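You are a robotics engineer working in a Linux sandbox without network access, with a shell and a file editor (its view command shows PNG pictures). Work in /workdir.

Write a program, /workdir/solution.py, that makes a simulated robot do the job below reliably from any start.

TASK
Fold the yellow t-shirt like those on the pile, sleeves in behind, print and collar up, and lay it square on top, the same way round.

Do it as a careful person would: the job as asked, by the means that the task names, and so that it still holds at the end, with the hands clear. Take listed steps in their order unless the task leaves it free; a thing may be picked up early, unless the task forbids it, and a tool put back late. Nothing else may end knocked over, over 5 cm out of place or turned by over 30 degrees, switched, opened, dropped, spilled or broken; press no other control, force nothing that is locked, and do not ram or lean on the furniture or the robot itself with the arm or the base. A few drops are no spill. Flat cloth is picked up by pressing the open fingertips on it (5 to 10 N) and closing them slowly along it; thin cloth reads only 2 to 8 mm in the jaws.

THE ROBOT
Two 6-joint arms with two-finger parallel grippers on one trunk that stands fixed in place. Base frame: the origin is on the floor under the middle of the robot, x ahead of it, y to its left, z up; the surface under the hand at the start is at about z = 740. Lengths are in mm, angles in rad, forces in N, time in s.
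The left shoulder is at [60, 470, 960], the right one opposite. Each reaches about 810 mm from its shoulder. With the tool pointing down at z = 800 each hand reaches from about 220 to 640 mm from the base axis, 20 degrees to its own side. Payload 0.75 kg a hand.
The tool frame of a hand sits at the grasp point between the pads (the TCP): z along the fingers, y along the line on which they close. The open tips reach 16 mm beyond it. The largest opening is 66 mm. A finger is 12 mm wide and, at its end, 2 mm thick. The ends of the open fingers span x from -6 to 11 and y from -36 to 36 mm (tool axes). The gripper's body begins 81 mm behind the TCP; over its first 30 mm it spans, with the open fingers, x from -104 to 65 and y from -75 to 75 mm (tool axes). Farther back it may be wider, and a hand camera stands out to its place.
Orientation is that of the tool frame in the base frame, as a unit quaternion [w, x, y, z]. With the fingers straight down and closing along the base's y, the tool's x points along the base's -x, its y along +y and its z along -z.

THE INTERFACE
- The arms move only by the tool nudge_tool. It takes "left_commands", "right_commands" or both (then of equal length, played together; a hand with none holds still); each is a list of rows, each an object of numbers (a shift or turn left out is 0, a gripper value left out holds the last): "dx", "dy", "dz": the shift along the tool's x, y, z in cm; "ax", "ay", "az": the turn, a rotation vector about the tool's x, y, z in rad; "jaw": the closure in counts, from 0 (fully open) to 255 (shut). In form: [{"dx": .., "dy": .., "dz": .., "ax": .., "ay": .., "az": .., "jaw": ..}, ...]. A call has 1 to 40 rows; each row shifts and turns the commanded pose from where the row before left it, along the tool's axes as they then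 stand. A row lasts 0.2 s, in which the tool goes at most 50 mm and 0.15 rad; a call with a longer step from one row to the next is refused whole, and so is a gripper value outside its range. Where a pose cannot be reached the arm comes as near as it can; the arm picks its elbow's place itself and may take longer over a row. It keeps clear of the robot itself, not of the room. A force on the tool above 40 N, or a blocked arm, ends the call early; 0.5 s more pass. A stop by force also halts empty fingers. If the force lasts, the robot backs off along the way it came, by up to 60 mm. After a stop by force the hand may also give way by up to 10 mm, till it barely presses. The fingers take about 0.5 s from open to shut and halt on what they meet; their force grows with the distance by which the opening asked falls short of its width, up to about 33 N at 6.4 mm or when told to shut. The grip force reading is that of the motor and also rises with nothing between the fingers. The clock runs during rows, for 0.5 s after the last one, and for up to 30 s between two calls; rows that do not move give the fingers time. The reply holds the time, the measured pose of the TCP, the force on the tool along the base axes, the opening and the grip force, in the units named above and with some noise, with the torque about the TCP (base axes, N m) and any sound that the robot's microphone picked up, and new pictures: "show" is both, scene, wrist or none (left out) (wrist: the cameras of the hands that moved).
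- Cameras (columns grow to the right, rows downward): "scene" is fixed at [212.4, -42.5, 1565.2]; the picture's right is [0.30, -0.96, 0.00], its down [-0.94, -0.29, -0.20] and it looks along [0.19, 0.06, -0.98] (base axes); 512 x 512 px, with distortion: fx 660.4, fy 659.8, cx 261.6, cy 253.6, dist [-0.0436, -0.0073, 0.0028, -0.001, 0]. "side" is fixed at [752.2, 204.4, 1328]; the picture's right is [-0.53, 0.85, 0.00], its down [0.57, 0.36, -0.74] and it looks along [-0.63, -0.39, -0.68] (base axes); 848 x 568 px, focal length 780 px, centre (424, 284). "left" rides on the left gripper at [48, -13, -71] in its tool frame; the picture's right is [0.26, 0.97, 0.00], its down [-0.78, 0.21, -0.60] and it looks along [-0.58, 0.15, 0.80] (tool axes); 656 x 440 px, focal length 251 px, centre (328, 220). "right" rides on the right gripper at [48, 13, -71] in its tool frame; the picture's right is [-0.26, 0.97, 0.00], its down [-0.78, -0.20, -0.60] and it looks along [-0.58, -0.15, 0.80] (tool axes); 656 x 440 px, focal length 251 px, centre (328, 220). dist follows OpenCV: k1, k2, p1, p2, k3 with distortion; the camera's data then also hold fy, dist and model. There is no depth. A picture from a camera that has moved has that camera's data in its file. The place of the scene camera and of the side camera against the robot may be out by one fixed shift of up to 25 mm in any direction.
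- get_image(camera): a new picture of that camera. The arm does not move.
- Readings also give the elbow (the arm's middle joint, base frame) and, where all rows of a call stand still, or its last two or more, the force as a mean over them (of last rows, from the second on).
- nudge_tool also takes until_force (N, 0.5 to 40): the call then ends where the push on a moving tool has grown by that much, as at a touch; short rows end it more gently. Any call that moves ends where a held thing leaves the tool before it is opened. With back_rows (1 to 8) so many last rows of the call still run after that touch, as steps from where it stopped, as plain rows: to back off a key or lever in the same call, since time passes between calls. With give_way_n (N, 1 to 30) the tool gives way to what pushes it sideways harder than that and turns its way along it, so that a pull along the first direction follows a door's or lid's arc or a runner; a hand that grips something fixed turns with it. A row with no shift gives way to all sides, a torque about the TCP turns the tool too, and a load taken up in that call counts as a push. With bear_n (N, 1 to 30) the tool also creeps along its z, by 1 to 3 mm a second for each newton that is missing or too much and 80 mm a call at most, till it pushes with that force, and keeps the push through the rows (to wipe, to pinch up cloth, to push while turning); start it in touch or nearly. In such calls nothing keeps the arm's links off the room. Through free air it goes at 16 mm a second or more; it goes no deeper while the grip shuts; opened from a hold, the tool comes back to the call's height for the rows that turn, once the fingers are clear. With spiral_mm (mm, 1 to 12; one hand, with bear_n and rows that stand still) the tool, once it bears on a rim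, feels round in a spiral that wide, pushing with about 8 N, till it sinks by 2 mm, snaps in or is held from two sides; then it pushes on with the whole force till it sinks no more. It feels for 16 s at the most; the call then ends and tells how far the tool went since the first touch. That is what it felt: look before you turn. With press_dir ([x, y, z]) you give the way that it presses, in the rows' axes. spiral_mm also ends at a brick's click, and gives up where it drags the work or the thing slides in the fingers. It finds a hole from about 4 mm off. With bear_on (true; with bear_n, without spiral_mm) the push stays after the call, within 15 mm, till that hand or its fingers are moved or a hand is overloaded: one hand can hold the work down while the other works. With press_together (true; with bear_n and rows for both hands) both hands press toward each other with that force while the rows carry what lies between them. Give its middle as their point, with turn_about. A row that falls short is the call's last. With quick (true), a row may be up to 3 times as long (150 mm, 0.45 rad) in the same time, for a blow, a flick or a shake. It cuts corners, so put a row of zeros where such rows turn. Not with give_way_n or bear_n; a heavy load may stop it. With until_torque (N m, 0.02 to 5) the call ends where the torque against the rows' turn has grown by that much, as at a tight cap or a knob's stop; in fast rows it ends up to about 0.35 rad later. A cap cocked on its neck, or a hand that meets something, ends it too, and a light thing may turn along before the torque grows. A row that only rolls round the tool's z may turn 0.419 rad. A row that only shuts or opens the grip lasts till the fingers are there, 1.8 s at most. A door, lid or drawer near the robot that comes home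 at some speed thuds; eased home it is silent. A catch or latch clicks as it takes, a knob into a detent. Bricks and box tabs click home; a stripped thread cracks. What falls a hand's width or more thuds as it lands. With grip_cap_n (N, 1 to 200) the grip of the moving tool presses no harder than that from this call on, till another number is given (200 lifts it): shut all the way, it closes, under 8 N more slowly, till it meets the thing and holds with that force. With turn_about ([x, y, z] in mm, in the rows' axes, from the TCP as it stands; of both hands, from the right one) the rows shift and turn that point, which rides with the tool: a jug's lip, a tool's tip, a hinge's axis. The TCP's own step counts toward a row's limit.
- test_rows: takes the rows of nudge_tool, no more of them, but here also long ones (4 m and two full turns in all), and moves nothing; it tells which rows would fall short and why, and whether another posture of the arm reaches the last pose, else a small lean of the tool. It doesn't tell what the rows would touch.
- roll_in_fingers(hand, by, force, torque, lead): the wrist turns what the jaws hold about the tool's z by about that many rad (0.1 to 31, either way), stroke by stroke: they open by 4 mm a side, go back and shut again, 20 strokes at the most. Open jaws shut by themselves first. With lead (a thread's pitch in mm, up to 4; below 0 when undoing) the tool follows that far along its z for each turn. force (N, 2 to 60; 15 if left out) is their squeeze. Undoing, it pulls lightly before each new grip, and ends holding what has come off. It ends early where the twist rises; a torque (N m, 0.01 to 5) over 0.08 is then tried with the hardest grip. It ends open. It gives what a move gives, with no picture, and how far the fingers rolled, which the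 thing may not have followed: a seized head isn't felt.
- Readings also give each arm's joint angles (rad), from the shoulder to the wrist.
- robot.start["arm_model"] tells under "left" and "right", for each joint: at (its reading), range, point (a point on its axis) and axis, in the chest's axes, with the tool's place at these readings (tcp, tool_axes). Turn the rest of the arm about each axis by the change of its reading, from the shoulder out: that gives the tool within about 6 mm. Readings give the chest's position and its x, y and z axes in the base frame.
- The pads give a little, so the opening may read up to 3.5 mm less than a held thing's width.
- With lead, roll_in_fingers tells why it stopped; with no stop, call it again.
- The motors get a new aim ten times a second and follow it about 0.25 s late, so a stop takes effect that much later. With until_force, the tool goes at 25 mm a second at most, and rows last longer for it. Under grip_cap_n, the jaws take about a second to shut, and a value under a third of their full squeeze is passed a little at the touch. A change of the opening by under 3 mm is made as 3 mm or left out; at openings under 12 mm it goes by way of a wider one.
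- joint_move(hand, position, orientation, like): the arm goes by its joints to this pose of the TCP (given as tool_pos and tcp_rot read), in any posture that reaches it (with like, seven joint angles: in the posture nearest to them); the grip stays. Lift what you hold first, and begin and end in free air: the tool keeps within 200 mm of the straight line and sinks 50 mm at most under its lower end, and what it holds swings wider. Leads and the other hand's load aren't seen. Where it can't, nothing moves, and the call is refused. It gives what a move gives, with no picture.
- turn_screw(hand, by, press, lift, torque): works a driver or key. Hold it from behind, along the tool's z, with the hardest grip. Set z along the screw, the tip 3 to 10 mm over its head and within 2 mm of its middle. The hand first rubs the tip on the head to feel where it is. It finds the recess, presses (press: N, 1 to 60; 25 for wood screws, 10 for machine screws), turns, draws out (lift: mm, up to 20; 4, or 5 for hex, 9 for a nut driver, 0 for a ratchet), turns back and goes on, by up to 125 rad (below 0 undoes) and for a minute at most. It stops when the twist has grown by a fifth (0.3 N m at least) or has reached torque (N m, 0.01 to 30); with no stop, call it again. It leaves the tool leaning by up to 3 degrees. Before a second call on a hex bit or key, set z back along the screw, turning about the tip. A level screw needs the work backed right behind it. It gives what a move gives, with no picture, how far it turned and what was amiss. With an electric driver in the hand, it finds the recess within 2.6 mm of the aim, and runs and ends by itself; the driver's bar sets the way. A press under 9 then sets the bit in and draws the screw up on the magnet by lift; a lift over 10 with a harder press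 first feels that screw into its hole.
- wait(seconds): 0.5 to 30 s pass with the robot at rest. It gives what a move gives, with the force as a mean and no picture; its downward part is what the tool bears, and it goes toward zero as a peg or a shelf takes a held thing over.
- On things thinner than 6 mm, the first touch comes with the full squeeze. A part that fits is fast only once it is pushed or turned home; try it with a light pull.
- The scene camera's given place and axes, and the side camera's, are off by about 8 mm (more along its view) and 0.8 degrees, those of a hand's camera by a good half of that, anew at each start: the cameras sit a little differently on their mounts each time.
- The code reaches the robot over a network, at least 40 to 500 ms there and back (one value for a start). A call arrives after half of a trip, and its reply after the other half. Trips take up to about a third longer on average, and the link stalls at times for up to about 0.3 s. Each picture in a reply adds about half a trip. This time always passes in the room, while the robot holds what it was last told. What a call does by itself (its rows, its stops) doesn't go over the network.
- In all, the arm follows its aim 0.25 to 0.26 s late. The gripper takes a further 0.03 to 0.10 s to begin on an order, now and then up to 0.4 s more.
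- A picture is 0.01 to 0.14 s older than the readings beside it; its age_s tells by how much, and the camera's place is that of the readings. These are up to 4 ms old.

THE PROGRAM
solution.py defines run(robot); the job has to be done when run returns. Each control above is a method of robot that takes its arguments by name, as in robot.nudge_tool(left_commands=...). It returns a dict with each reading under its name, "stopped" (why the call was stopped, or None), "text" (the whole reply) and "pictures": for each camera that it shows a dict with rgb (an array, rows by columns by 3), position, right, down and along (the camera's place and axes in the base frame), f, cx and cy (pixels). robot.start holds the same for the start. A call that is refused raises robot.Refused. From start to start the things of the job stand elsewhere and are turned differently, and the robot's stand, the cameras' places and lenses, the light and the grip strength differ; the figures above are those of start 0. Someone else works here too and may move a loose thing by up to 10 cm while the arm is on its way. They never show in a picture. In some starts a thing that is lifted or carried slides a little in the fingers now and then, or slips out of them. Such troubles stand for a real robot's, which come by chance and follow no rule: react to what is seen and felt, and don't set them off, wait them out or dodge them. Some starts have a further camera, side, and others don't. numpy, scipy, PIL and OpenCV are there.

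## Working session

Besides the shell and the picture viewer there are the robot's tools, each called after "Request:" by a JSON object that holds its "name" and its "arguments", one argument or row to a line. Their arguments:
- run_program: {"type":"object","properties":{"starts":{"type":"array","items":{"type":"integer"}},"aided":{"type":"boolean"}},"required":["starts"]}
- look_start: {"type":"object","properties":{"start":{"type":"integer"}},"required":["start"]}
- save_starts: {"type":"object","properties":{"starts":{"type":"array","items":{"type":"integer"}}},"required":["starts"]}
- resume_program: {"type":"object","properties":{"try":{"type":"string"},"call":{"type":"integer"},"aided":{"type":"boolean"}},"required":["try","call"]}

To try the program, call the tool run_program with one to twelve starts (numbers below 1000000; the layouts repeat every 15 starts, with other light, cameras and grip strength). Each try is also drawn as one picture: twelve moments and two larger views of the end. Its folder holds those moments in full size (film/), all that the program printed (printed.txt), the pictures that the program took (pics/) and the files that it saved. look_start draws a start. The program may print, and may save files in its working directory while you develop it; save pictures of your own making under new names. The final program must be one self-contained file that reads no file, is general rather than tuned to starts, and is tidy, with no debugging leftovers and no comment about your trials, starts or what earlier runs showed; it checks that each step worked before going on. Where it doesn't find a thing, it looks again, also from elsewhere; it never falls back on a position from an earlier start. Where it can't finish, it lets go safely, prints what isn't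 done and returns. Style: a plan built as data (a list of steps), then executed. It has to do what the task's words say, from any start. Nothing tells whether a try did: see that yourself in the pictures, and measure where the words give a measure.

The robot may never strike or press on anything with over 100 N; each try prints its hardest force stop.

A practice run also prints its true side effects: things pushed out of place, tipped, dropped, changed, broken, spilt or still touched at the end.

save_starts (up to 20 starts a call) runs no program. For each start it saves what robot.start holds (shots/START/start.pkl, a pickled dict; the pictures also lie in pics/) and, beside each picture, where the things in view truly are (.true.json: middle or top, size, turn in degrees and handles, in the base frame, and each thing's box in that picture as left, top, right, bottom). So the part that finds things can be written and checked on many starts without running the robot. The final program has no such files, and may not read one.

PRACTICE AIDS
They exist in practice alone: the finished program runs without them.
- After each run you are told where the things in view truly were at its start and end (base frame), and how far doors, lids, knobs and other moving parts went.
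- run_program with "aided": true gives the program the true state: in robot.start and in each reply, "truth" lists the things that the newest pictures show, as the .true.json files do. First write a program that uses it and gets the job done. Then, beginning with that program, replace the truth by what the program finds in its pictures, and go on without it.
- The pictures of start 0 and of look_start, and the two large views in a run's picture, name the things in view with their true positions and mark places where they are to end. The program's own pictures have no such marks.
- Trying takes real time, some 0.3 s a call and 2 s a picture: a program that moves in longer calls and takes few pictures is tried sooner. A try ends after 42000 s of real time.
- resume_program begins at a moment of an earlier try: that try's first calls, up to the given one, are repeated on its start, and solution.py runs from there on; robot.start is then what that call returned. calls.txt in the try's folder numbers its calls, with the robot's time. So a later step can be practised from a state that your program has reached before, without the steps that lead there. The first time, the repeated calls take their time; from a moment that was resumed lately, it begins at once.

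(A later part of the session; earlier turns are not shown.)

View /workdir/tmp/all_scene.png

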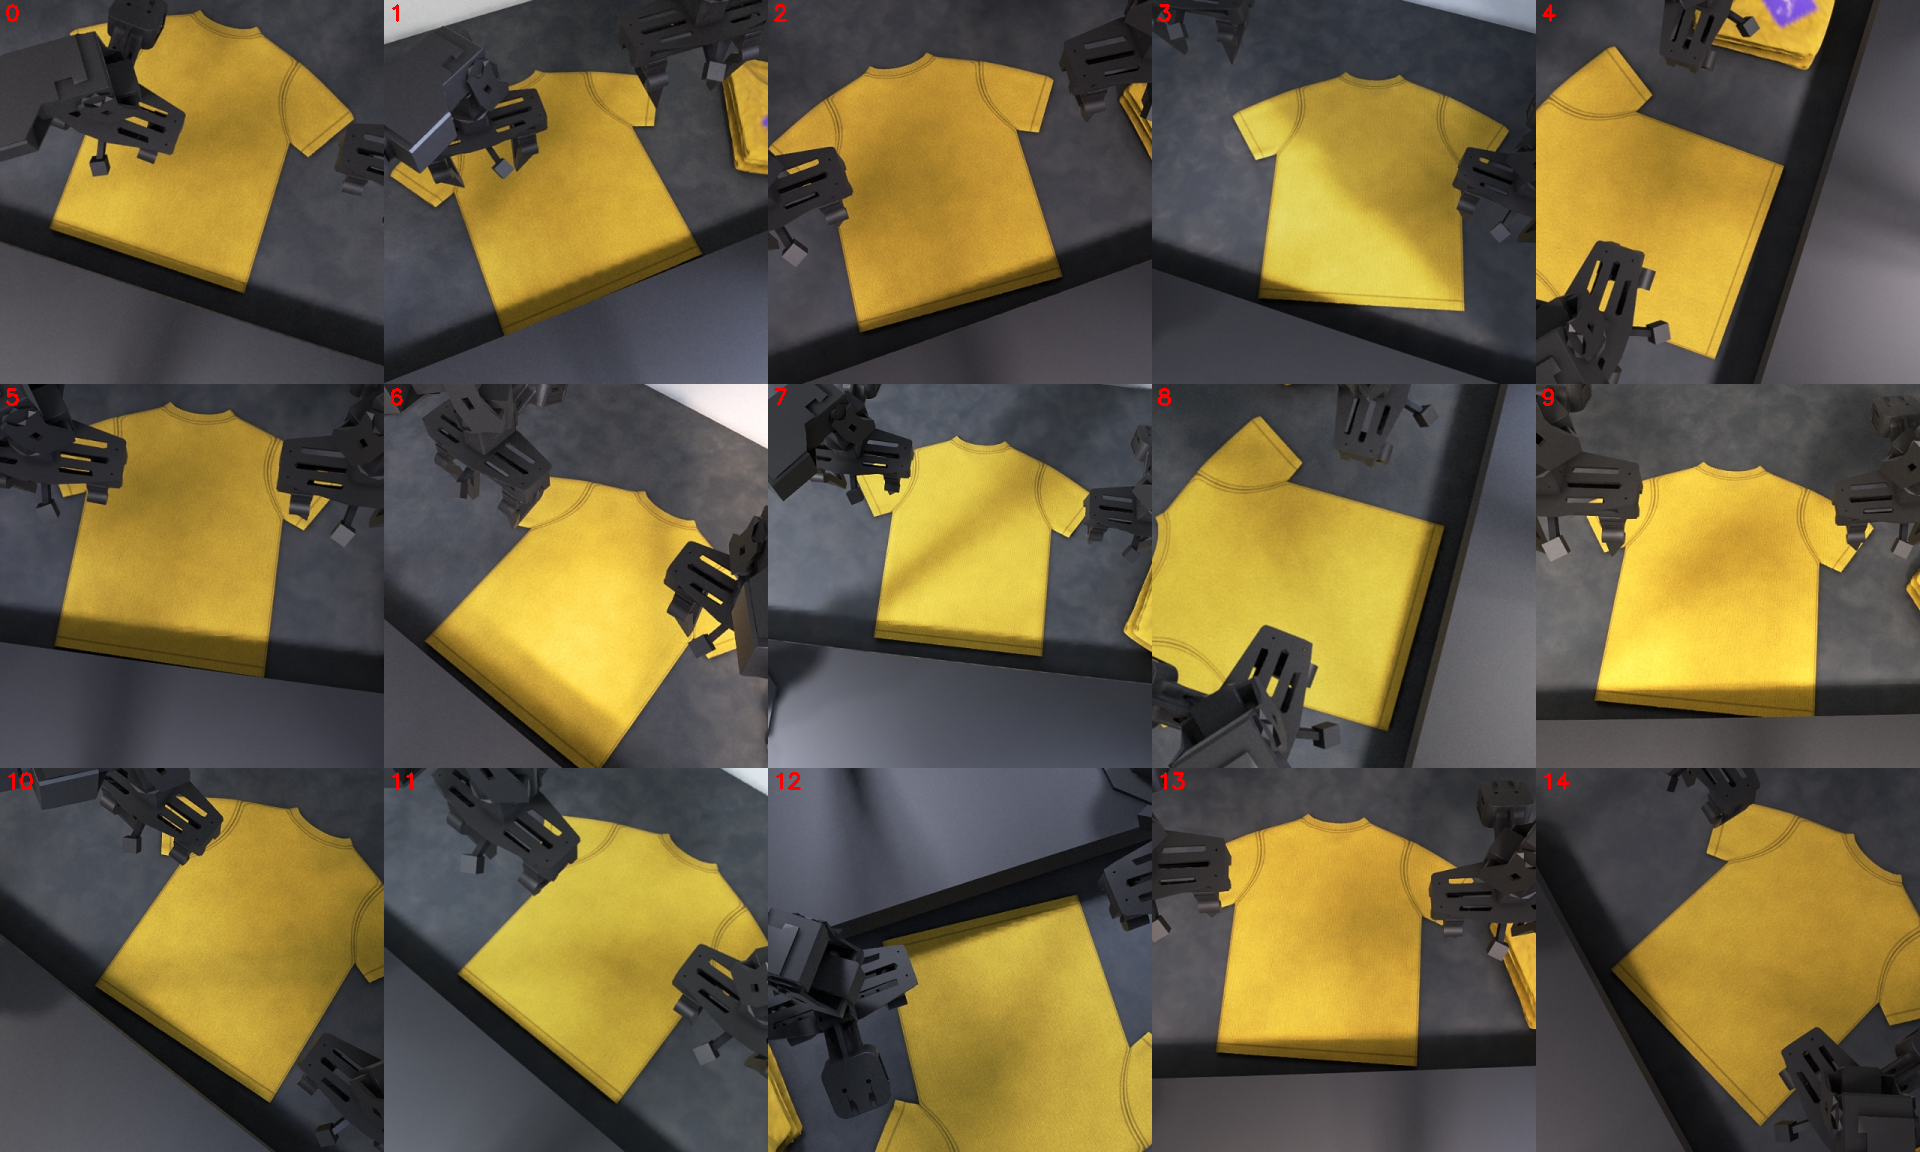

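View /workdir/tmp/all_side.png

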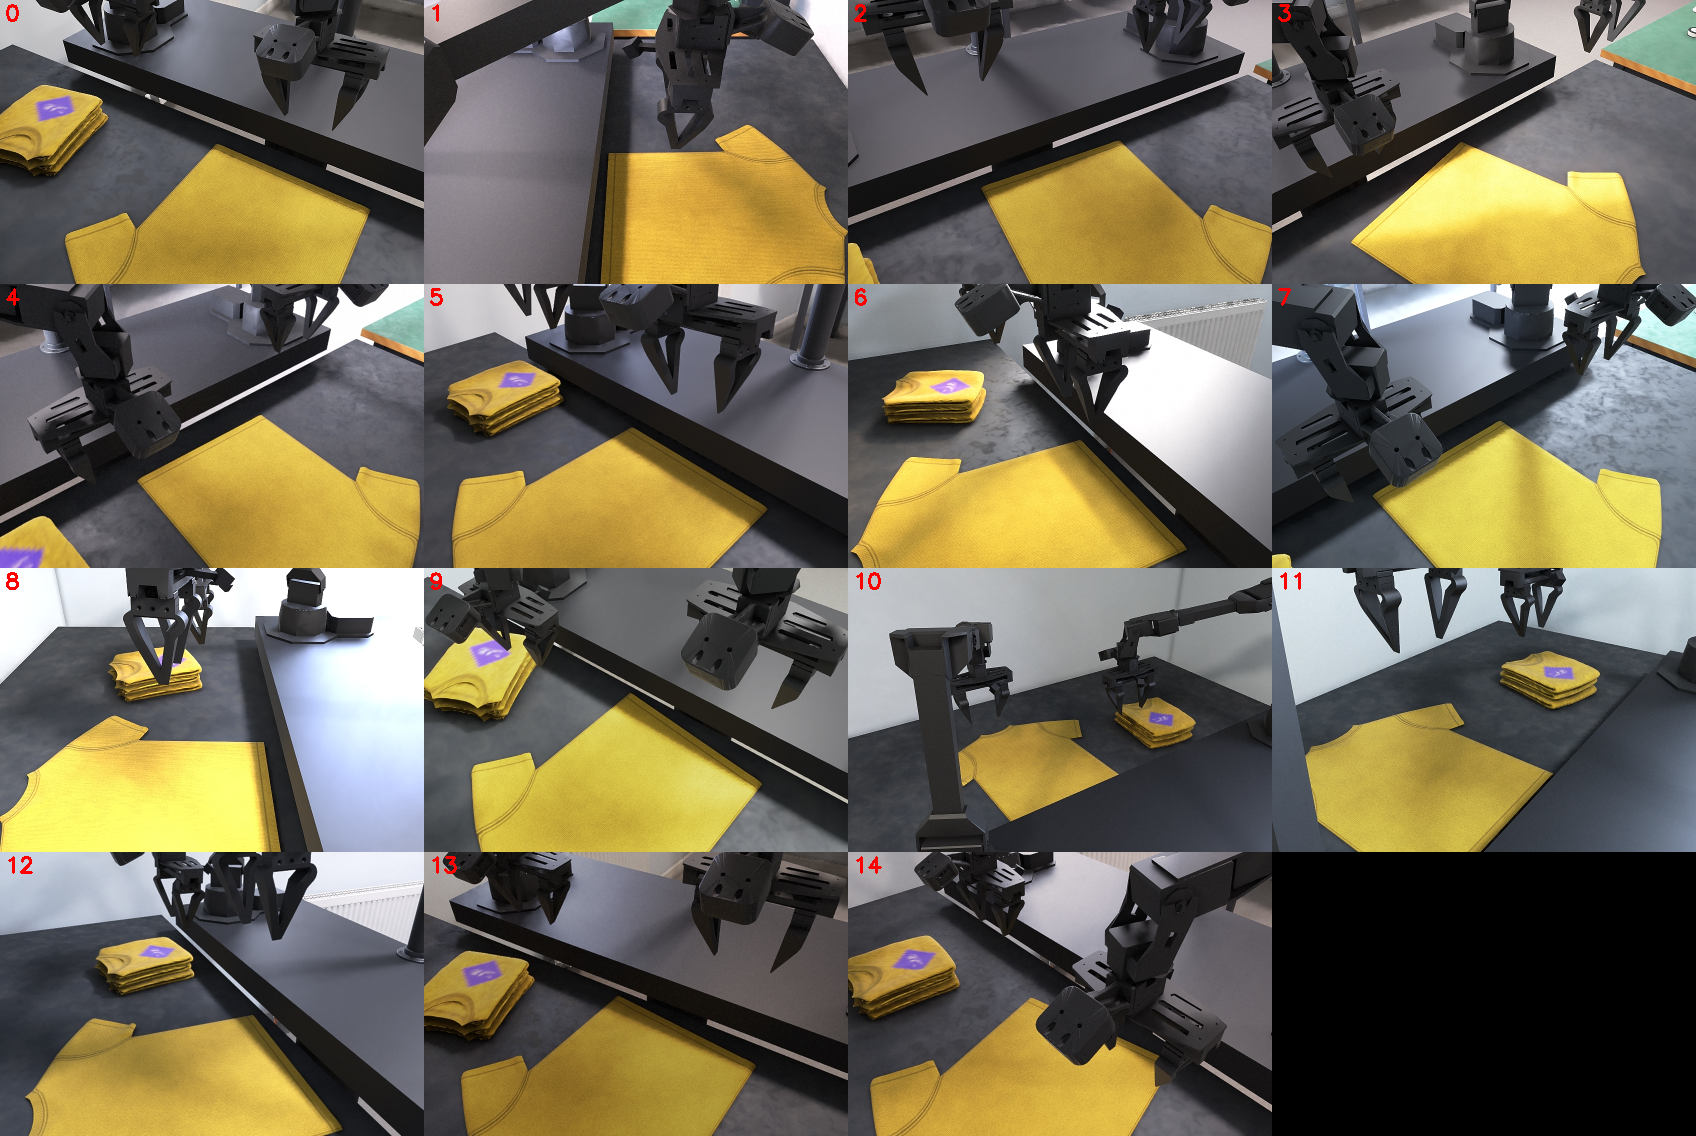

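View /workdir/tmp/all_right.png

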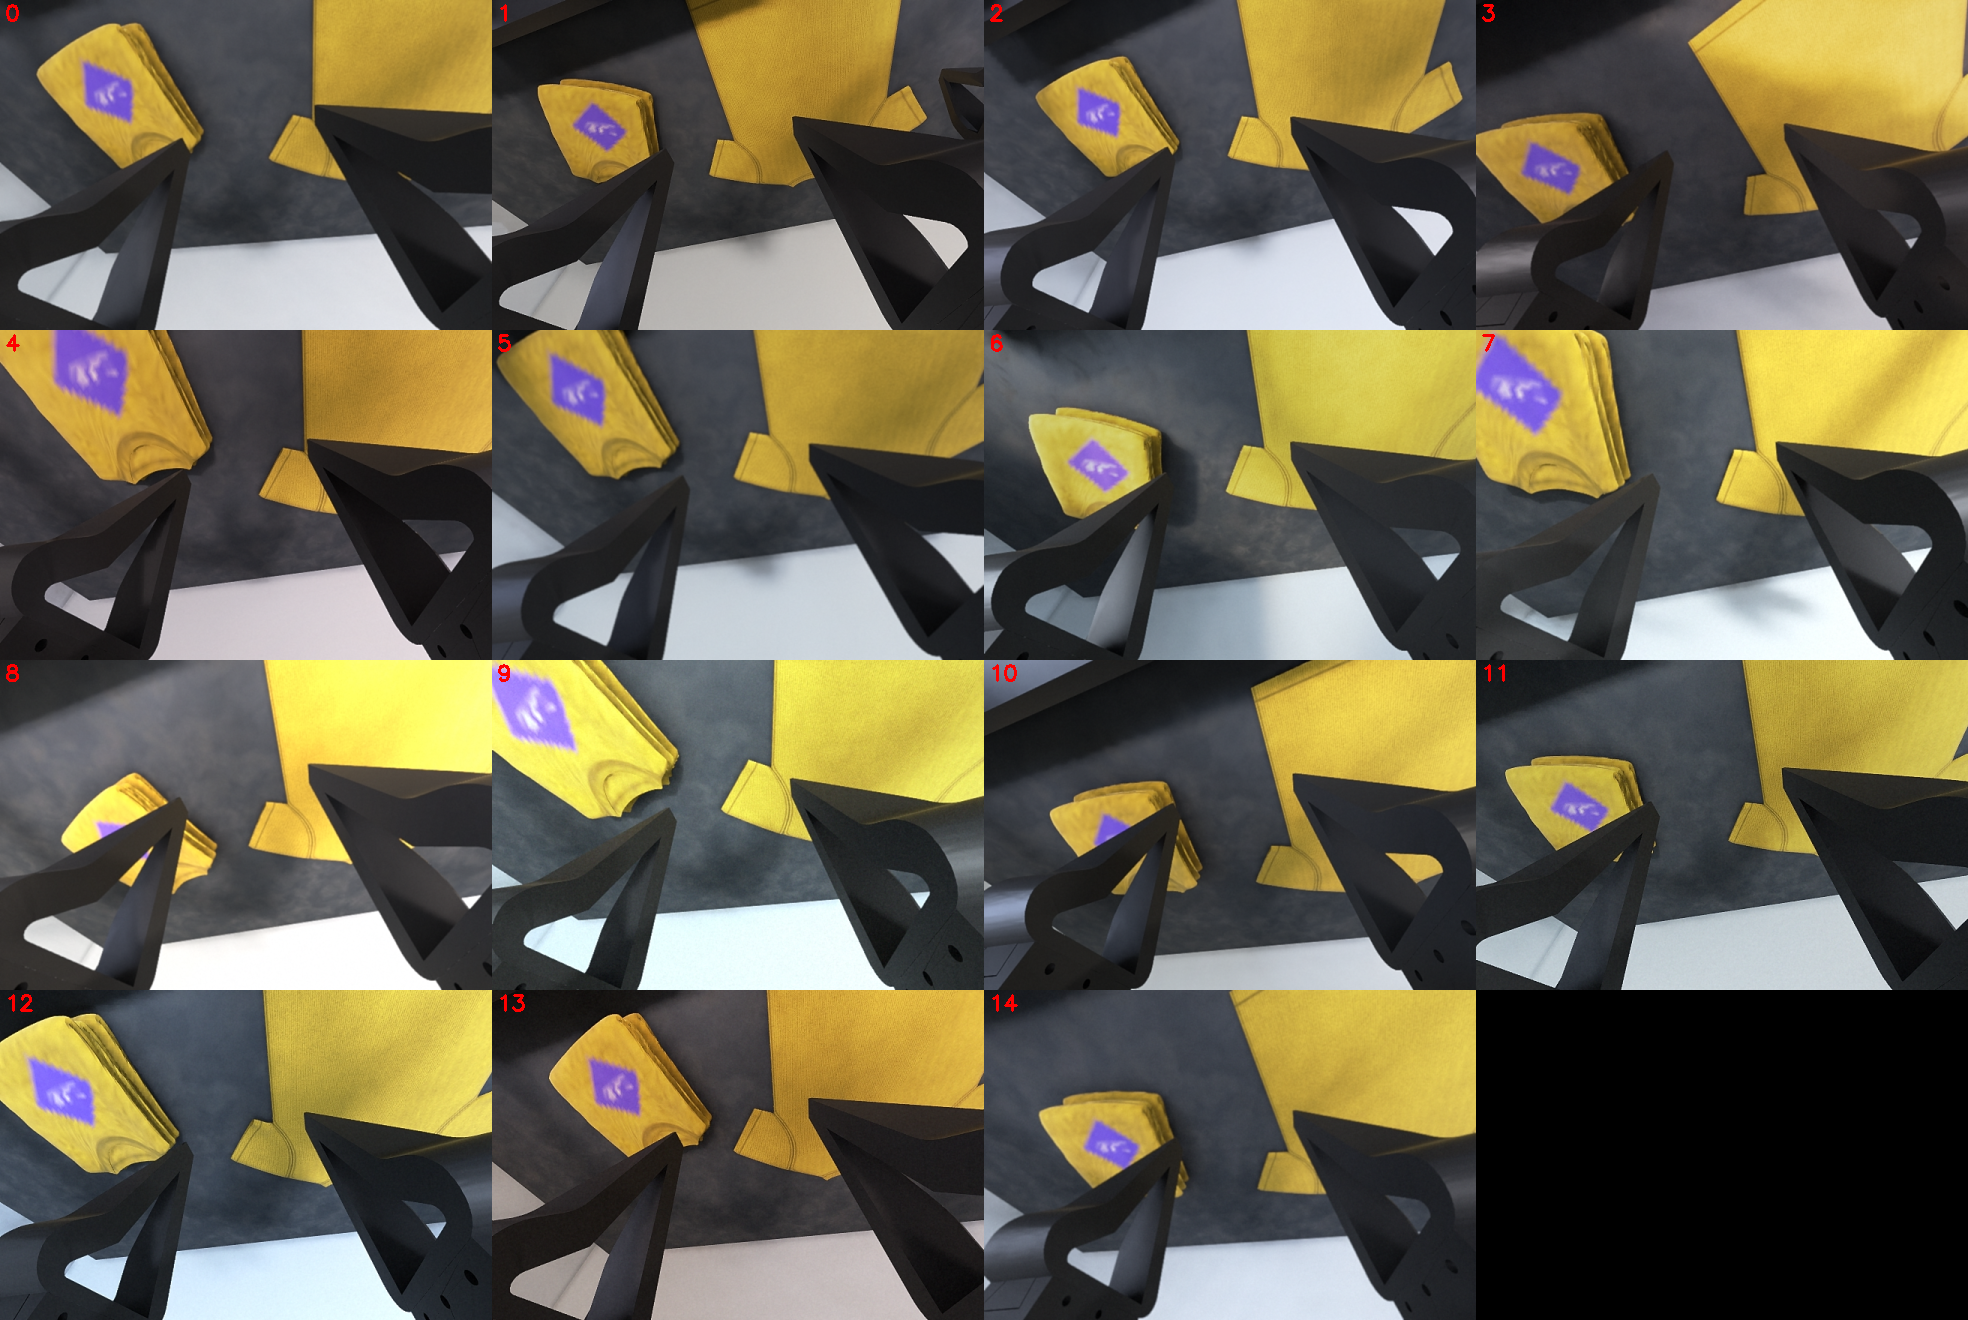

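```bash
cd /workdir; mkdir -p dev; cat > dev/util.py <<'EOF'
import pickle, json, numpy as np, cv2, glob
def load(i): return pickle.load(open(f'/workdir/shots/{i}/start.pkl','rb'))
def truth(i):
    return json.load(open(f'/workdir/shots/{i}/pics/000_scene.true.json'))['things']
def project(c,P):
    P=np.asarray(P,float)
    d=P-np.array(c['position'])
    z=d@np.array(c['along']); x=d@np.array(c['right'])/z; y=d@np.array(c['down'])/z
    if c.get('dist') is not None:
        k1,k2,p1,p2,k3=c['dist']; r2=x*x+y*y; g=1+k1*r2+k2*r2*r2+k3*r2**3
        x,y=x*g+2*p1*x*y+p2*(r2+2*x*x), y*g+p1*(r2+2*y*y)+2*p2*x*y
    u=c['cx']+c['f']*x; v=c['cy']+c.get('fy',c['f'])*y
    u=np.where(z>0,u,-1e4)
    return np.stack([u,v],-1)
def ortho(c,z=742,x0=100,x1=800,y0=-700,y1=500,s=1.0):
    xs=np.arange(x1,x0,-s); ys=np.arange(y1,y0,-s)
    Y,X=np.meshgrid(ys,xs)
    uv=project(c,np.stack([X,Y,np.full_like(X,z)],-1)).astype(np.float32)
    return cv2.remap(np.ascontiguousarray(c['rgb'][:,:,::-1]),uv[...,0],uv[...,1],cv2.INTER_LINEAR)
def grid(im,x0=100,x1=800,y0=-700,y1=500,s=1.0):
    for x in range(int(np.ceil(x0/100))*100,x1,100):
        r=int((x1-x)/s); cv2.line(im,(0,r),(im.shape[1],r),(255,255,255),1); cv2.putText(im,str(x),(2,r-2),0,0.4,(255,255,255),1)
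    for y in range(int(np.ceil(y0/100))*100,y1,100):
        r=int((y1-y)/s); cv2.line(im,(r,0),(r,im.shape[0]),(255,255,255),1); cv2.putText(im,str(y),(r+2,10),0,0.4,(255,255,255),1)
    return im
EOF
python3 -c "
import sys; sys.path.insert(0,'dev')
from util import *
out=[]
for i in (3,7):
    s=load(i); row=[]
    for cam in ('scene','side'):
        kw=dict(x0=50,x1=750,y0=-300,y1=550,s=1.0)
        im=grid(ortho(s['pictures'][cam],**kw),**kw)
        t=truth(i)[0]
        for p in t['corners']+[t['neck'],t['centre']]:
            cv2.circle(im,(int(550-p[1]),int(750-p[0])),3,(0,0,255),-1)
        row.append(im)
    out.append(np.hstack(row))
cv2.imwrite('tmp/o.png',np.vstack(out))
for i in range(15):
    c=load(i)['pictures']; print(i,c['side']['position'],c['side']['f'],c['side'].get('dist'),c['left']['f'],c['right']['f'],c['left'].get('dist'),c['scene']['rgb'].shape, c['scene'].get('dist'))
"
```

```text
0 [ 752.2  204.4 1328. ] 780.3 None 251.3 251.3 None (512, 512, 3) [-0.0436 -0.0073  0.0028 -0.001   0.    ]
1 [ 269.9 -514.3 1359.9] 780.3 None 251.3 251.3 None (512, 512, 3) [-0.0436 -0.0073  0.0028 -0.001   0.    ]
2 [ 750.  -342.1 1304.4] 780.3 None 251.3 251.3 None (512, 512, 3) [-0.0436 -0.0073  0.0028 -0.001   0.    ]
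3 [ 745.4 -176.7 1327.9] 780.3 None 251.3 251.3 None (512, 512, 3) [-0.0436 -0.0073  0.0028 -0.001   0.    ]
4 [ 718.9 -271.7 1341.1] 780.3 None 251.3 251.3 None (512, 512, 3) [-0.0436 -0.0073  0.0028 -0.001   0.    ]
5 [ 666.1  292.4 1257.2] 780.3 None 251.3 251.3 None (512, 512, 3) [-0.0436 -0.0073  0.0028 -0.001   0.    ]
6 [ 544.8  375.3 1224. ] 780.3 None 251.3 251.3 None (512, 512, 3) [-0.0436 -0.0073  0.0028 -0.001   0.    ]
7 [ 704.9 -264.1 1326. ] 780.3 None 251.3 251.3 None (512, 512, 3) [-0.0436 -0.0073  0.0028 -0.001   0.    ]
8 [ 309.9  602.4 1253.2] 780.3 None 251.3 251.3 None (512, 512, 3) [-0.0436 -0.0073  0.0028 -0.001   0.    ]
9 [ 637.6  224.1 1413.1] 780.3 None 251.3 251.3 None (512, 512, 3) [-0.0436 -0.0073  0.0028 -0.001   0.    ]
10 [-379.9  557.7 1442.5] 780.3 None 251.3 251.3 None (512, 512, 3) [-0.0436 -0.0073  0.0028 -0.001   0.    ]
11 [ -22.6  462.6 1237.6] 780.3 None 251.3 251.3 None (512, 512, 3) [-0.0436 -0.0073  0.0028 -0.001   0.    ]
12 [ 563.2  568.  1223.1] 780.3 None 251.3 251.3 None (512, 512, 3) [-0.0436 -0.0073  0.0028 -0.001   0.    ]
13 [ 734.3  307.6 1332.9] 780.3 None 251.3 251.3 None (512, 512, 3) [-0.0436 -0.0073  0.0028 -0.001   0.    ]
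14 [ 667.4  473.9 1322.6] 780.3 None 251.3 251.3 None (512, 512, 3) [-0.0436 -0.0073  0.0028 -0.001   0.    ]
```

View /workdir/tmp/o.png

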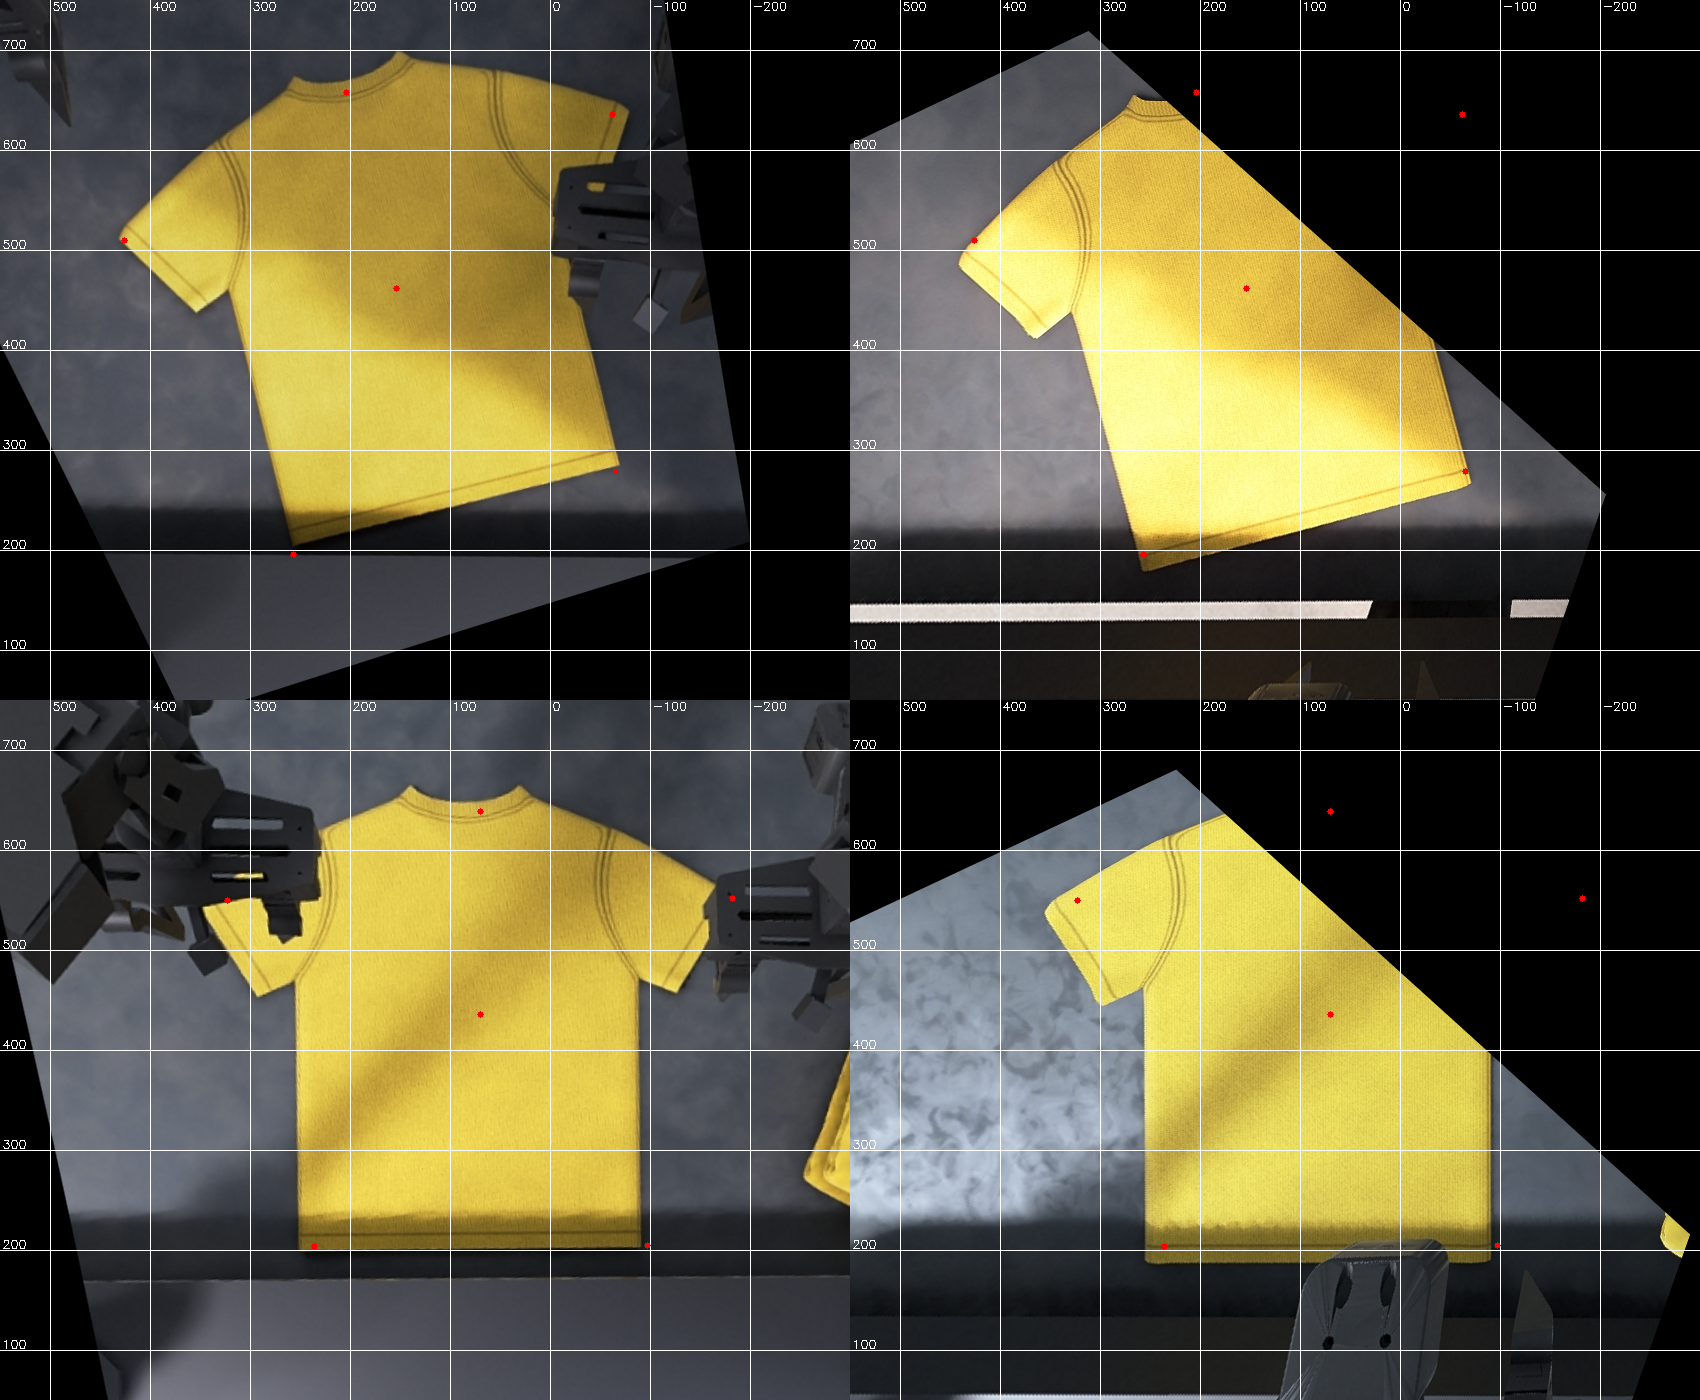

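```bash
cd /workdir; cat > dev/lib0.py <<'EOF'
import numpy as np, cv2, time, pickle
from scipy.spatial.transform import Rotation as Rot, Slerp
HANDS=('left','right')
SH={'left':np.array([60,470,960.]),'right':np.array([60,-470,960.])}
np.set_printoptions(precision=1,suppress=True,linewidth=200)
def qmat(q): return Rot.from_quat([q[1],q[2],q[3],q[0]]).as_matrix()
DOWN=np.diag([-1.,1,-1])
def down(yaw=0,tilt=0,toward=None):
    """yaw deg about z; tilt deg: fingers lean toward direction 'toward' (deg), default yaw"""
    R=Rot.from_euler('z',yaw,degrees=True).as_matrix()@DOWN
    a=np.radians(yaw if toward is None else toward)
    return Rot.from_rotvec(np.radians(tilt)*np.array([np.sin(a),-np.cos(a),0])).as_matrix()@R
class Bot:
    def __init__(s,robot):
        s.r=robot; s.last=robot.start; s.n=0
        s.cmd={h:s.meas(h) for h in HANDS}
        for h in HANDS:
            if np.linalg.norm(Rot.from_matrix(s.cmd[h][1].T@DOWN).as_rotvec())<0.05: s.cmd[h]=(s.cmd[h][0],DOWN.copy())
    def meas(s,h): return np.array(s.last[h+'_tool_pos'],float),qmat(s.last[h+'_tcp_rot'])
    def sync(s,h): s.cmd[h]=s.meas(h)
    def rep(s,tag=''):
        l=s.last
        print(f"[{tag}] t={l['time_s']:.1f} wall={time.time()%10000:.0f} stop={l['stopped']}")
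        for h in s.moved:
            p,R=s.meas(h); c,C=s.cmd[h]
            print('   ',h,p,'err',p-c,'rot',np.degrees(Rot.from_matrix(R@C.T).as_rotvec()),'F',l[h+'_wrist_force'],'open',l[h+'_opening'],l[h+'_grip_force'])
    def rows(s,h,poses):
        p,R=s.cmd[h]; out=[]
        for P,Q,j in poses:
            d=R.T@(P-p)/10; a=Rot.from_matrix(R.T@Q).as_rotvec()
            row=dict(dx=d[0],dy=d[1],dz=d[2],ax=a[0],ay=a[1],az=a[2]); row={k:float(v) for k,v in row.items()}
            if j is not None: row['jaw']=int(round(j))
            out.append(row); p,R=P,Q
        return out
    def play(s,paths,tag='',**kw):
        n=len(next(iter(paths.values()))); s.moved=list(paths)
        for k in range(0,n,40):
            args={h+'_commands':s.rows(h,paths[h][k:k+40]) for h in paths}
            s.last=s.r.nudge_tool(**args,**kw)
            for h in paths: s.cmd[h]=tuple(paths[h][k:k+40][-1][:2])
            if s.last['stopped']: break
        s.rep(tag); return s.last
    def line(s,start,goal,n,j=None):
        (p,R),(P,Q)=start,goal; P=np.array(P,float); rv=Rot.from_matrix(Q@R.T).as_rotvec()
        return [(p+(P-p)*t,Rot.from_rotvec(rv*t).as_matrix()@R,j) for t in np.arange(1,n+1)/n]
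    def go(s,goals,step=40,jaw=None,tag='',**kw):
        n=1; G={}
        for h,(P,Q) in goals.items():
            p,R=s.cmd[h]; Q=R if Q is None else Q; G[h]=(np.array(P,float),Q)
            n=max(n,int(np.ceil(np.linalg.norm(G[h][0]-p)/step)),int(np.ceil(np.linalg.norm(Rot.from_matrix(Q@R.T).as_rotvec())/0.14)))
        return s.play({h:s.line(s.cmd[h],G[h],n,jaw) for h in G},tag,**kw)
    def jaws(s,hands,vals,tag='',**kw):
        return s.play({h:[(*s.cmd[h],j) for j in vals] for h in hands},tag,**kw)
    def snap(s,*cams):
        out={}
        for c in cams:
            r=s.r.get_image(camera=c); out[c]=r['pictures'][c]
            if 'truth' in r: s.truth=r['truth']
        return out
EOF
cat > dev/e1.py <<'EOF'
def run(robot):
    b=Bot(robot)
    print(robot.start['truth'])
    b.jaws(HANDS,[0],'zero'); b.jaws(HANDS,[0],'zero')
    # right hand to the right sleeve tip, left hand looks
    b.go({'right':([545,-185,800],down(30,10)),'left':([400,300,950],down(0))},jaw=100,tag='above')
    b.snap('scene','side','right')
    b.go({'right':([545,-185,770],None)},tag='near')
    b.go({'right':([545,-185,735],None)},step=5,tag='touch',until_force=6)
    print(b.last['text'])
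    b.sync('right')
    b.jaws(['right'],[100]*3,'zero')
    b.jaws(['right'],[100]*3,'bear',bear_n=7)
    print(b.last['text'])
    b.snap('right','side')
    b.jaws(['right'],list(np.linspace(110,255,10))+[255]*2,'close',bear_n=7)
    print(b.last['text'])
    b.snap('right','side')
    b.sync('right')
    b.go({'right':([545,-160,830],None)},step=20,tag='lift')
    b.snap('right','side','scene')
    b.go({'right':([520,-30,890],down(40,20))},step=25,tag='over')
    b.snap('right','side','scene')
    b.go({'right':([520,100,775],down(45,45))},step=25,tag='down')
    b.snap('side','scene')
    b.jaws(['right'],[100]*3,'open')
    b.go({'right':([450,-200,950],down(0,0))},tag='away')
    b.snap('side','scene'); print(b.truth)
EOF
cat dev/lib0.py dev/e1.py > solution.py
```

```text
(no output)
```

Request:
{"name": "run_program", "arguments": {
  "starts": [0],
  "aided": true
}}

```text
start 0: the program ran to its end; ended at 32 s after 30 calls; force stops 0; side effects: none; picture: runs/002_start0/film.png
truly, at the start (base frame, mm): yellow t-shirt middle [450.0, 47.0, 742.0], its own corners (two of the hem, then the upper outer ends) [[217.0, -118.0, 742.0], [220.0, 215.0, 742.0], [567.0, 298.0, 743.0], [563.0, -207.0, 743.0]], the middle of its top edge [653.0, 45.0, 742.0], 100% lying open; folded yellow t-shirt middle [393.0, -441.0, 792.0], turned -79.0 degrees; folded yellow t-shirt middle [405.0, -435.0, 771.0], turned -78.0 degrees; folded yellow t-shirt middle [398.0, -431.0, 750.0], turned -81.0 degrees
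truly, at the end (base frame, mm): yellow t-shirt middle [457.0, 72.0, 745.0], its own corners (two of the hem, then the upper outer ends) [[235.0, -54.0, 747.0], [228.0, 198.0, 742.0], [571.0, 287.0, 742.0], [551.0, 62.0, 750.0]], the middle of its top edge [659.0, 38.0, 742.0], 75% lying open; folded yellow t-shirt middle [393.0, -441.0, 792.0], turned -79.0 degrees; folded yellow t-shirt middle [405.0, -435.0, 771.0], turned -78.0 degrees; folded yellow t-shirt middle [398.0, -431.0, 750.0], turned -81.0 degrees
=19.1 wall=784 stop=None
    right [ 549.5 -175.8  761.2] err [ 5.9  4.5 -0.4] rot [ 0.5 -1.3  0.1] F [0.8, 0.2, 8.4] open 3.6 14.7
time_s: 19.1
left_tool_pos: [400.4, 298.9, 949.5]
left_tcp_rot: [-0.012, 0.001, 1.0, 0.005]
left_wrist_force: [0.4, -0.3, 0.2]
left_mean force: [1.27, -0.65, 0.26]
left_ft_torque: [0.05, 0.04, -0.02]
left_opening: 39.9
left_grip_force: 0.0
left_joint angles: [0.466, 0.147, 0.0, 1.759, 0.002, 1.262, 0.463]
left_elbow: [152.1, 423.9, 1248.2]
right_tool_pos: [549.5, -175.8, 761.2]
right_tcp_rot: [0.094, -0.261, 0.96, 0.024]
right_wrist_force: [0.8, 0.2, 8.4]
right_mean force: [-3.71, -1.92, 9.27]
right_ft_torque: [-0.08, 0.13, 0.0]
right_opening: 3.6
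right_grip_force: 14.7
right_joint angles: [0.543, 0.89, 0.0, 1.187, -0.005, 0.873, 0.014]
right_elbow: [292.0, -329.9, 1102.9]
right joints allow a turn about the tool's z of: [2.967, -2.967]
chest position: [-0.3, 0.0, 960.1]
chest axes: [[1.0, 0.0, 0.0002], [0.0, 1.0, 0.0], [-0.0002, 0.0, 1.0]]
[lift] t=21.2 wall=807 stop=None
    right [ 538.5 -167.3  803.6] err [ -6.5  -7.3 -26.4] rot [-1.5  2.3  0. ] F [0.5, -1.0, -2.5] open 3.6 14.3
[over] t=24.0 wall=826 stop=None
    right [519.  -34.5 878. ] err [ -1.   -4.5 -12. ] rot [-0.7  1.2 -0. ] F [-9.5, -8.3, -0.3] open 3.6 14.7
[down] t=27.0 wall=845 stop=None
    right [522.5  86.  771.9] err [  2.5 -14.   -3.1] rot [-1.5  1.6 -0.7] F [-7.8, -12.0, 4.9] open 3.4 15.0
[open] t=29.1 wall=862 stop=None
    right [520.7  88.1 770.2] err [  0.7 -11.9  -4.8] rot [-1.4  1.7 -0.5] F [-9.3, -11.7, 3.4] open 40.5 0.6
[away] t=31.6 wall=873 stop=None
    right [ 452.4 -204.5  944.5] err [ 2.4 -4.5 -5.5] rot [-1.3  2.1  0.1] F [7.3, 5.3, 0.6] open 40.5 0.1
[{'name': 'yellow t-shirt', 'centre': [457.0, 72.0, 745.0], 'corners': [[236.0, -68.0, 753.0], [675.0, -13.0, 745.0], [571.0, 287.0, 742.0], [228.0, 198.0, 742.0]], 'top_z': 772.0, 'own_corners': [[235.0, -54.0, 747.0], [228.0, 198.0, 742.0], [571.0, 287.0, 742.0], [551.0, 62.0, 750.0]], 'lies_open': 0.75, 'neck': [659.0, 38.0, 742.0]}, {'name': 'folded yellow t-shirt', 'centre': [393.0, -441.0, 792.0], 'size': [189.0, 229.0, 21.0], 'yaw': -79.0, 'tilt': 0, 'foot_top_z': [782.0, 802.0]}, {'name': 'folded yellow t-shirt', 'centre': [405.0, -435.0, 771.0], 'size': [189.0, 229.0, 21.0], 'yaw': -78.0, 'tilt': 0, 'foot_top_z': [758.0, 783.0]}, {'name': 'folded yellow t-shirt', 'centre': [398.0, -431.0, 750.0], 'size': [189.0, 229.0, 21.0], 'yaw': -81.0, 'tilt': 0, 'foot_top_z': [738.0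, 762.0]}]
```

```bash
cd /workdir; ls runs runs/002_start0 runs/002_start0/*/; grep -v -E "^(left_|right_|chest|time_s|\[\{)" runs/002_start0/printed.txt; cat runs/002_start0/calls.txt | cut -c1-200
```

```text
runs:
002_start0

runs/002_start0:
calls.txt
film
film.png
pics
printed.txt
solution.py

runs/002_start0/film/:
00_0s.png
01_4s.png
02_4s.png
03_10s.png
04_19s.png
05_22s.png
06_22s.png
07_25s.png
08_28s.png
09_32s.png
10_32s.png
11_32s.png

runs/002_start0/pics/:
000_left.json
000_left.png
000_right.json
000_right.png
000_scene.json
000_scene.png
000_side.json
000_side.png
004_scene.json
004_scene.png
005_side.json
005_side.png
006_right.json
006_right.png
012_right.json
012_right.png
013_side.json
013_side.png
016_right.json
016_right.png
017_side.json
017_side.png
019_right.json
019_right.png
020_side.json
020_side.png
021_scene.json
021_scene.png
023_right.json
023_right.png
024_side.json
024_side.png
025_scene.json
025_scene.png
027_side.json
027_side.png
028_scene.json
028_scene.png
031_side.json
031_side.png
032_scene.json
032_scene.png
[zero] t=0.8 wall=616 stop=None
    left [ 339.4   99.2 1002.9] err [ 0.4 -0.4  0. ] rot [ 0.9  0.7 -0.2] F [1.0, -2.6, 1.6] open 65.9 0.1
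    right [ 361.3 -209.  1023.1] err [-0.2 -0.1  0. ] rot [-0.7  0.9  0.2] F [-1.6, -1.3, -1.5] open 65.9 0.1
[zero] t=1.8 wall=616 stop=None
    left [ 339.4   99.3 1002.8] err [ 0.4 -0.3 -0.1] rot [ 0.9  0.7 -0.2] F [2.1, -2.3, 1.3] open 65.9 0.1
    right [ 361.3 -208.9 1023.1] err [-0.2  0.   0. ] rot [-0.7  0.9  0.2] F [-1.5, -2.5, -0.9] open 65.9 0.0
[above] t=4.1 wall=618 stop=None
    right [ 538.8 -183.5  798.9] err [-6.2  1.5 -1.1] rot [-0.7  1.1 -0. ] F [-7.9, -4.2, 1.8] open 39.9 0.1
    left [400.6 298.8 950. ] err [ 0.6 -1.2  0. ] rot [ 0.7  1.5 -0.1] F [6.4, -4.1, 0.1] open 39.9 0.1
[near] t=6.0 wall=621 stop=None
    right [ 541.2 -182.1  771.8] err [-3.8  2.9  1.8] rot [-0.6  0.9  0.2] F [-4.6, -1.6, 1.3] open 39.9 0.1
[touch] t=7.7 wall=635 stop=stopped in row 5 (right hand): the force on the tool changed by as much as was asked; the commanded pose now lies on the row's line, as far along as the tool got
    right [ 543.6 -180.3  761.6] err [-1.4  4.7 26.6] rot [-0.   0.2  0.3] F [-1.1, -0.6, 1.6] open 39.9 0.1
right joints allow a turn about the tool's z of: [2.967, -2.967]
stopped in row 5 (right hand): the force on the tool changed by as much as was asked; the commanded pose now lies on the row's line, as far along as the tool got
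[zero] t=9.0 wall=651 stop=None
    right [ 543.6 -180.3  761.8] err [0.  0.  0.2] rot [0. 0. 0.] F [-1.2, 0.4, 2.2] open 39.9 0.1
[bear] t=10.3 wall=666 stop=None
    right [ 545.9 -178.8  761.5] err [ 2.3  1.5 -0.1] rot [ 0.2 -0.4 -0.1] F [-7.6, -4.5, 6.0] open 39.9 0.0
right joints allow a turn about the tool's z of: [2.967, -2.967]
[close] t=19.1 wall=784 stop=None
    right [ 549.5 -175.8  761.2] err [ 5.9  4.5 -0.4] rot [ 0.5 -1.3  0.1] F [0.8, 0.2, 8.4] open 3.6 14.7
right joints allow a turn about the tool's z of: [2.967, -2.967]
[lift] t=21.2 wall=807 stop=None
    right [ 538.5 -167.3  803.6] err [ -6.5  -7.3 -26.4] rot [-1.5  2.3  0. ] F [0.5, -1.0, -2.5] open 3.6 14.3
[over] t=24.0 wall=826 stop=None
    right [519.  -34.5 878. ] err [ -1.   -4.5 -12. ] rot [-0.7  1.2 -0. ] F [-9.5, -8.3, -0.3] open 3.6 14.7
[down] t=27.0 wall=845 stop=None
    right [522.5  86.  771.9] err [  2.5 -14.   -3.1] rot [-1.5  1.6 -0.7] F [-7.8, -12.0, 4.9] open 3.4 15.0
[open] t=29.1 wall=862 stop=None
    right [520.7  88.1 770.2] err [  0.7 -11.9  -4.8] rot [-1.4  1.7 -0.5] F [-9.3, -11.7, 3.4] open 40.5 0.6
[away] t=31.6 wall=873 stop=None
    right [ 452.4 -204.5  944.5] err [ 2.4 -4.5 -5.5] rot [-1.3  2.1  0.1] F [7.3, 5.3, 0.6] open 40.5 0.1
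1 0.8 s nudge_tool
2 1.8 s nudge_tool
3 4.1 s nudge_tool
4 4.3 s get_image
5 4.6 s get_image
6 5.0 s get_image
7 6.0 s nudge_tool
8 7.7 s nudge_tool
9 9.0 s nudge_tool
10 10.3 s nudge_tool
11 10.5 s get_image
12 10.8 s get_image
13 19.1 s nudge_tool
14 19.3 s get_image
15 19.6 s get_image
16 21.2 s nudge_tool
17 21.4 s get_image
18 21.7 s get_image
19 22.0 s get_image
20 24.0 s nudge_tool
21 24.2 s get_image
22 24.5 s get_image
23 24.8 s get_image
24 27.0 s nudge_tool
25 27.2 s get_image
26 27.5 s get_image
27 29.1 s nudge_tool
28 31.6 s nudge_tool
29 31.8 s get_image
30 32.1 s get_image
```

View /workdir/runs/002_start0/film.png

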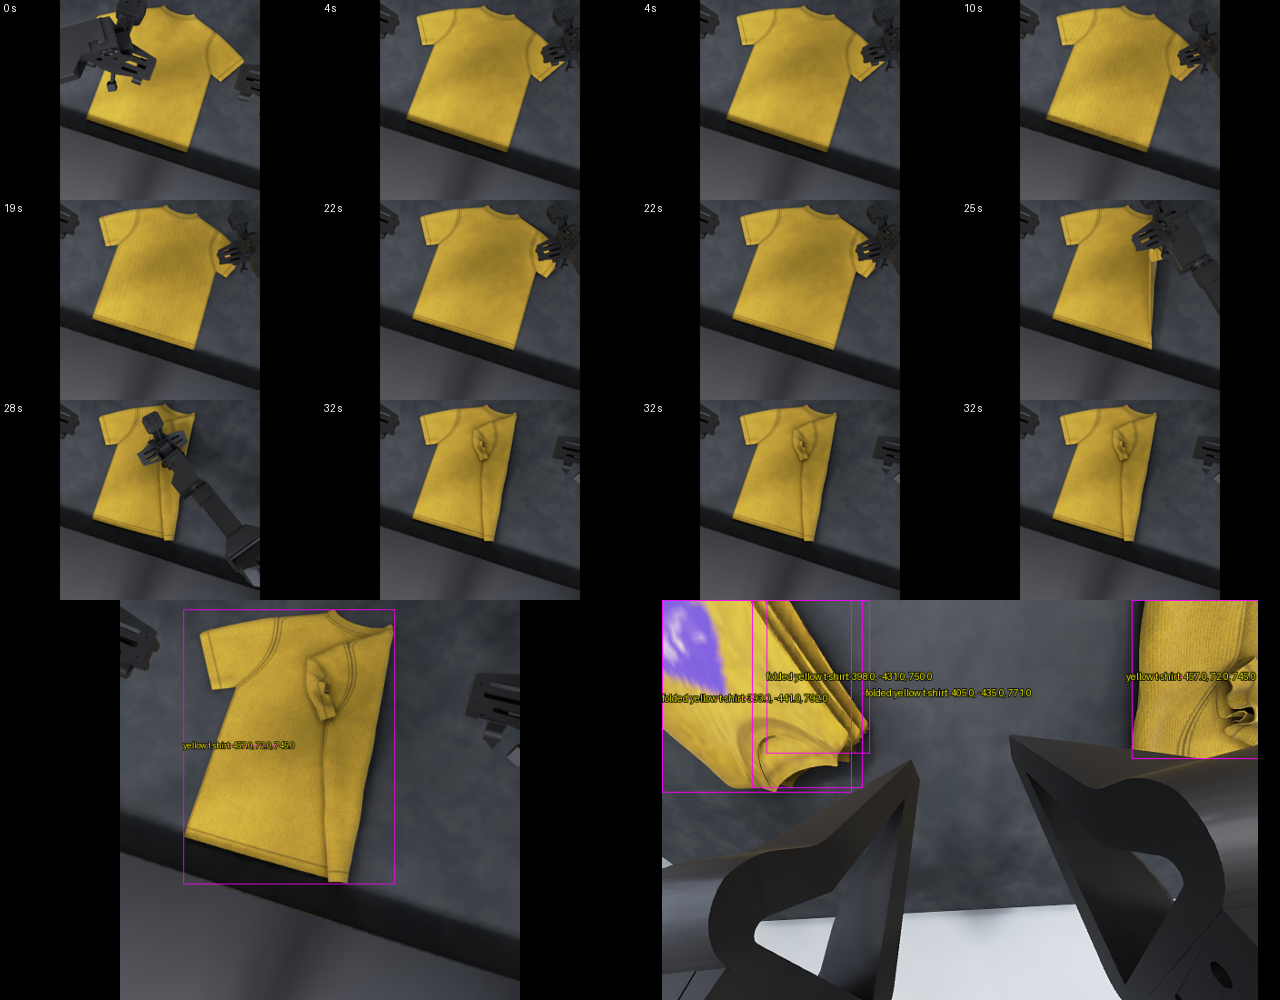

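```bash
cd /workdir; cat > dev/mont.py <<'EOF'
import sys, cv2, numpy as np, glob, os
def mont(files,out,n=3,w=640):
    ims=[]
    for f in files:
        im=cv2.imread(f); h=int(w*0.68); s=min(w/im.shape[1],h/im.shape[0])
        im=cv2.resize(im,None,fx=s,fy=s,interpolation=cv2.INTER_AREA); c=np.zeros((h,w,3),np.uint8); c[:im.shape[0],:im.shape[1]]=im[:h,:w]
        cv2.putText(c,os.path.basename(f)[:-4],(4,18),0,0.6,(0,0,255),2); ims.append(c)
    while len(ims)%n: ims.append(ims[0]*0)
    cv2.imwrite(out,np.vstack([np.hstack(ims[k:k+n]) for k in range(0,len(ims),n)]))
if __name__=='__main__':
    n=int(sys.argv[1]); w=int(sys.argv[2]); mont(sys.argv[3:],'/workdir/tmp/m.png',n,w)
EOF
cd runs/002_start0/pics; python3 /workdir/dev/mont.py 3 600 012_right.png 016_right.png 019_right.png 023_right.png 024_side.png 027_side.png 031_side.png 032_scene.png 020_side.png; cat 012_right.json
```

```text
{"position": [486.7, -198.1, 823.0], "right": [-0.2689, 0.962, 0.0471], "down": [0.6716, 0.1521, 0.7251], "along": [0.6904, 0.2267, -0.687], "f": 251.3, "cx": 328.0, "cy": 220.0, "age_s": 0.039}
```

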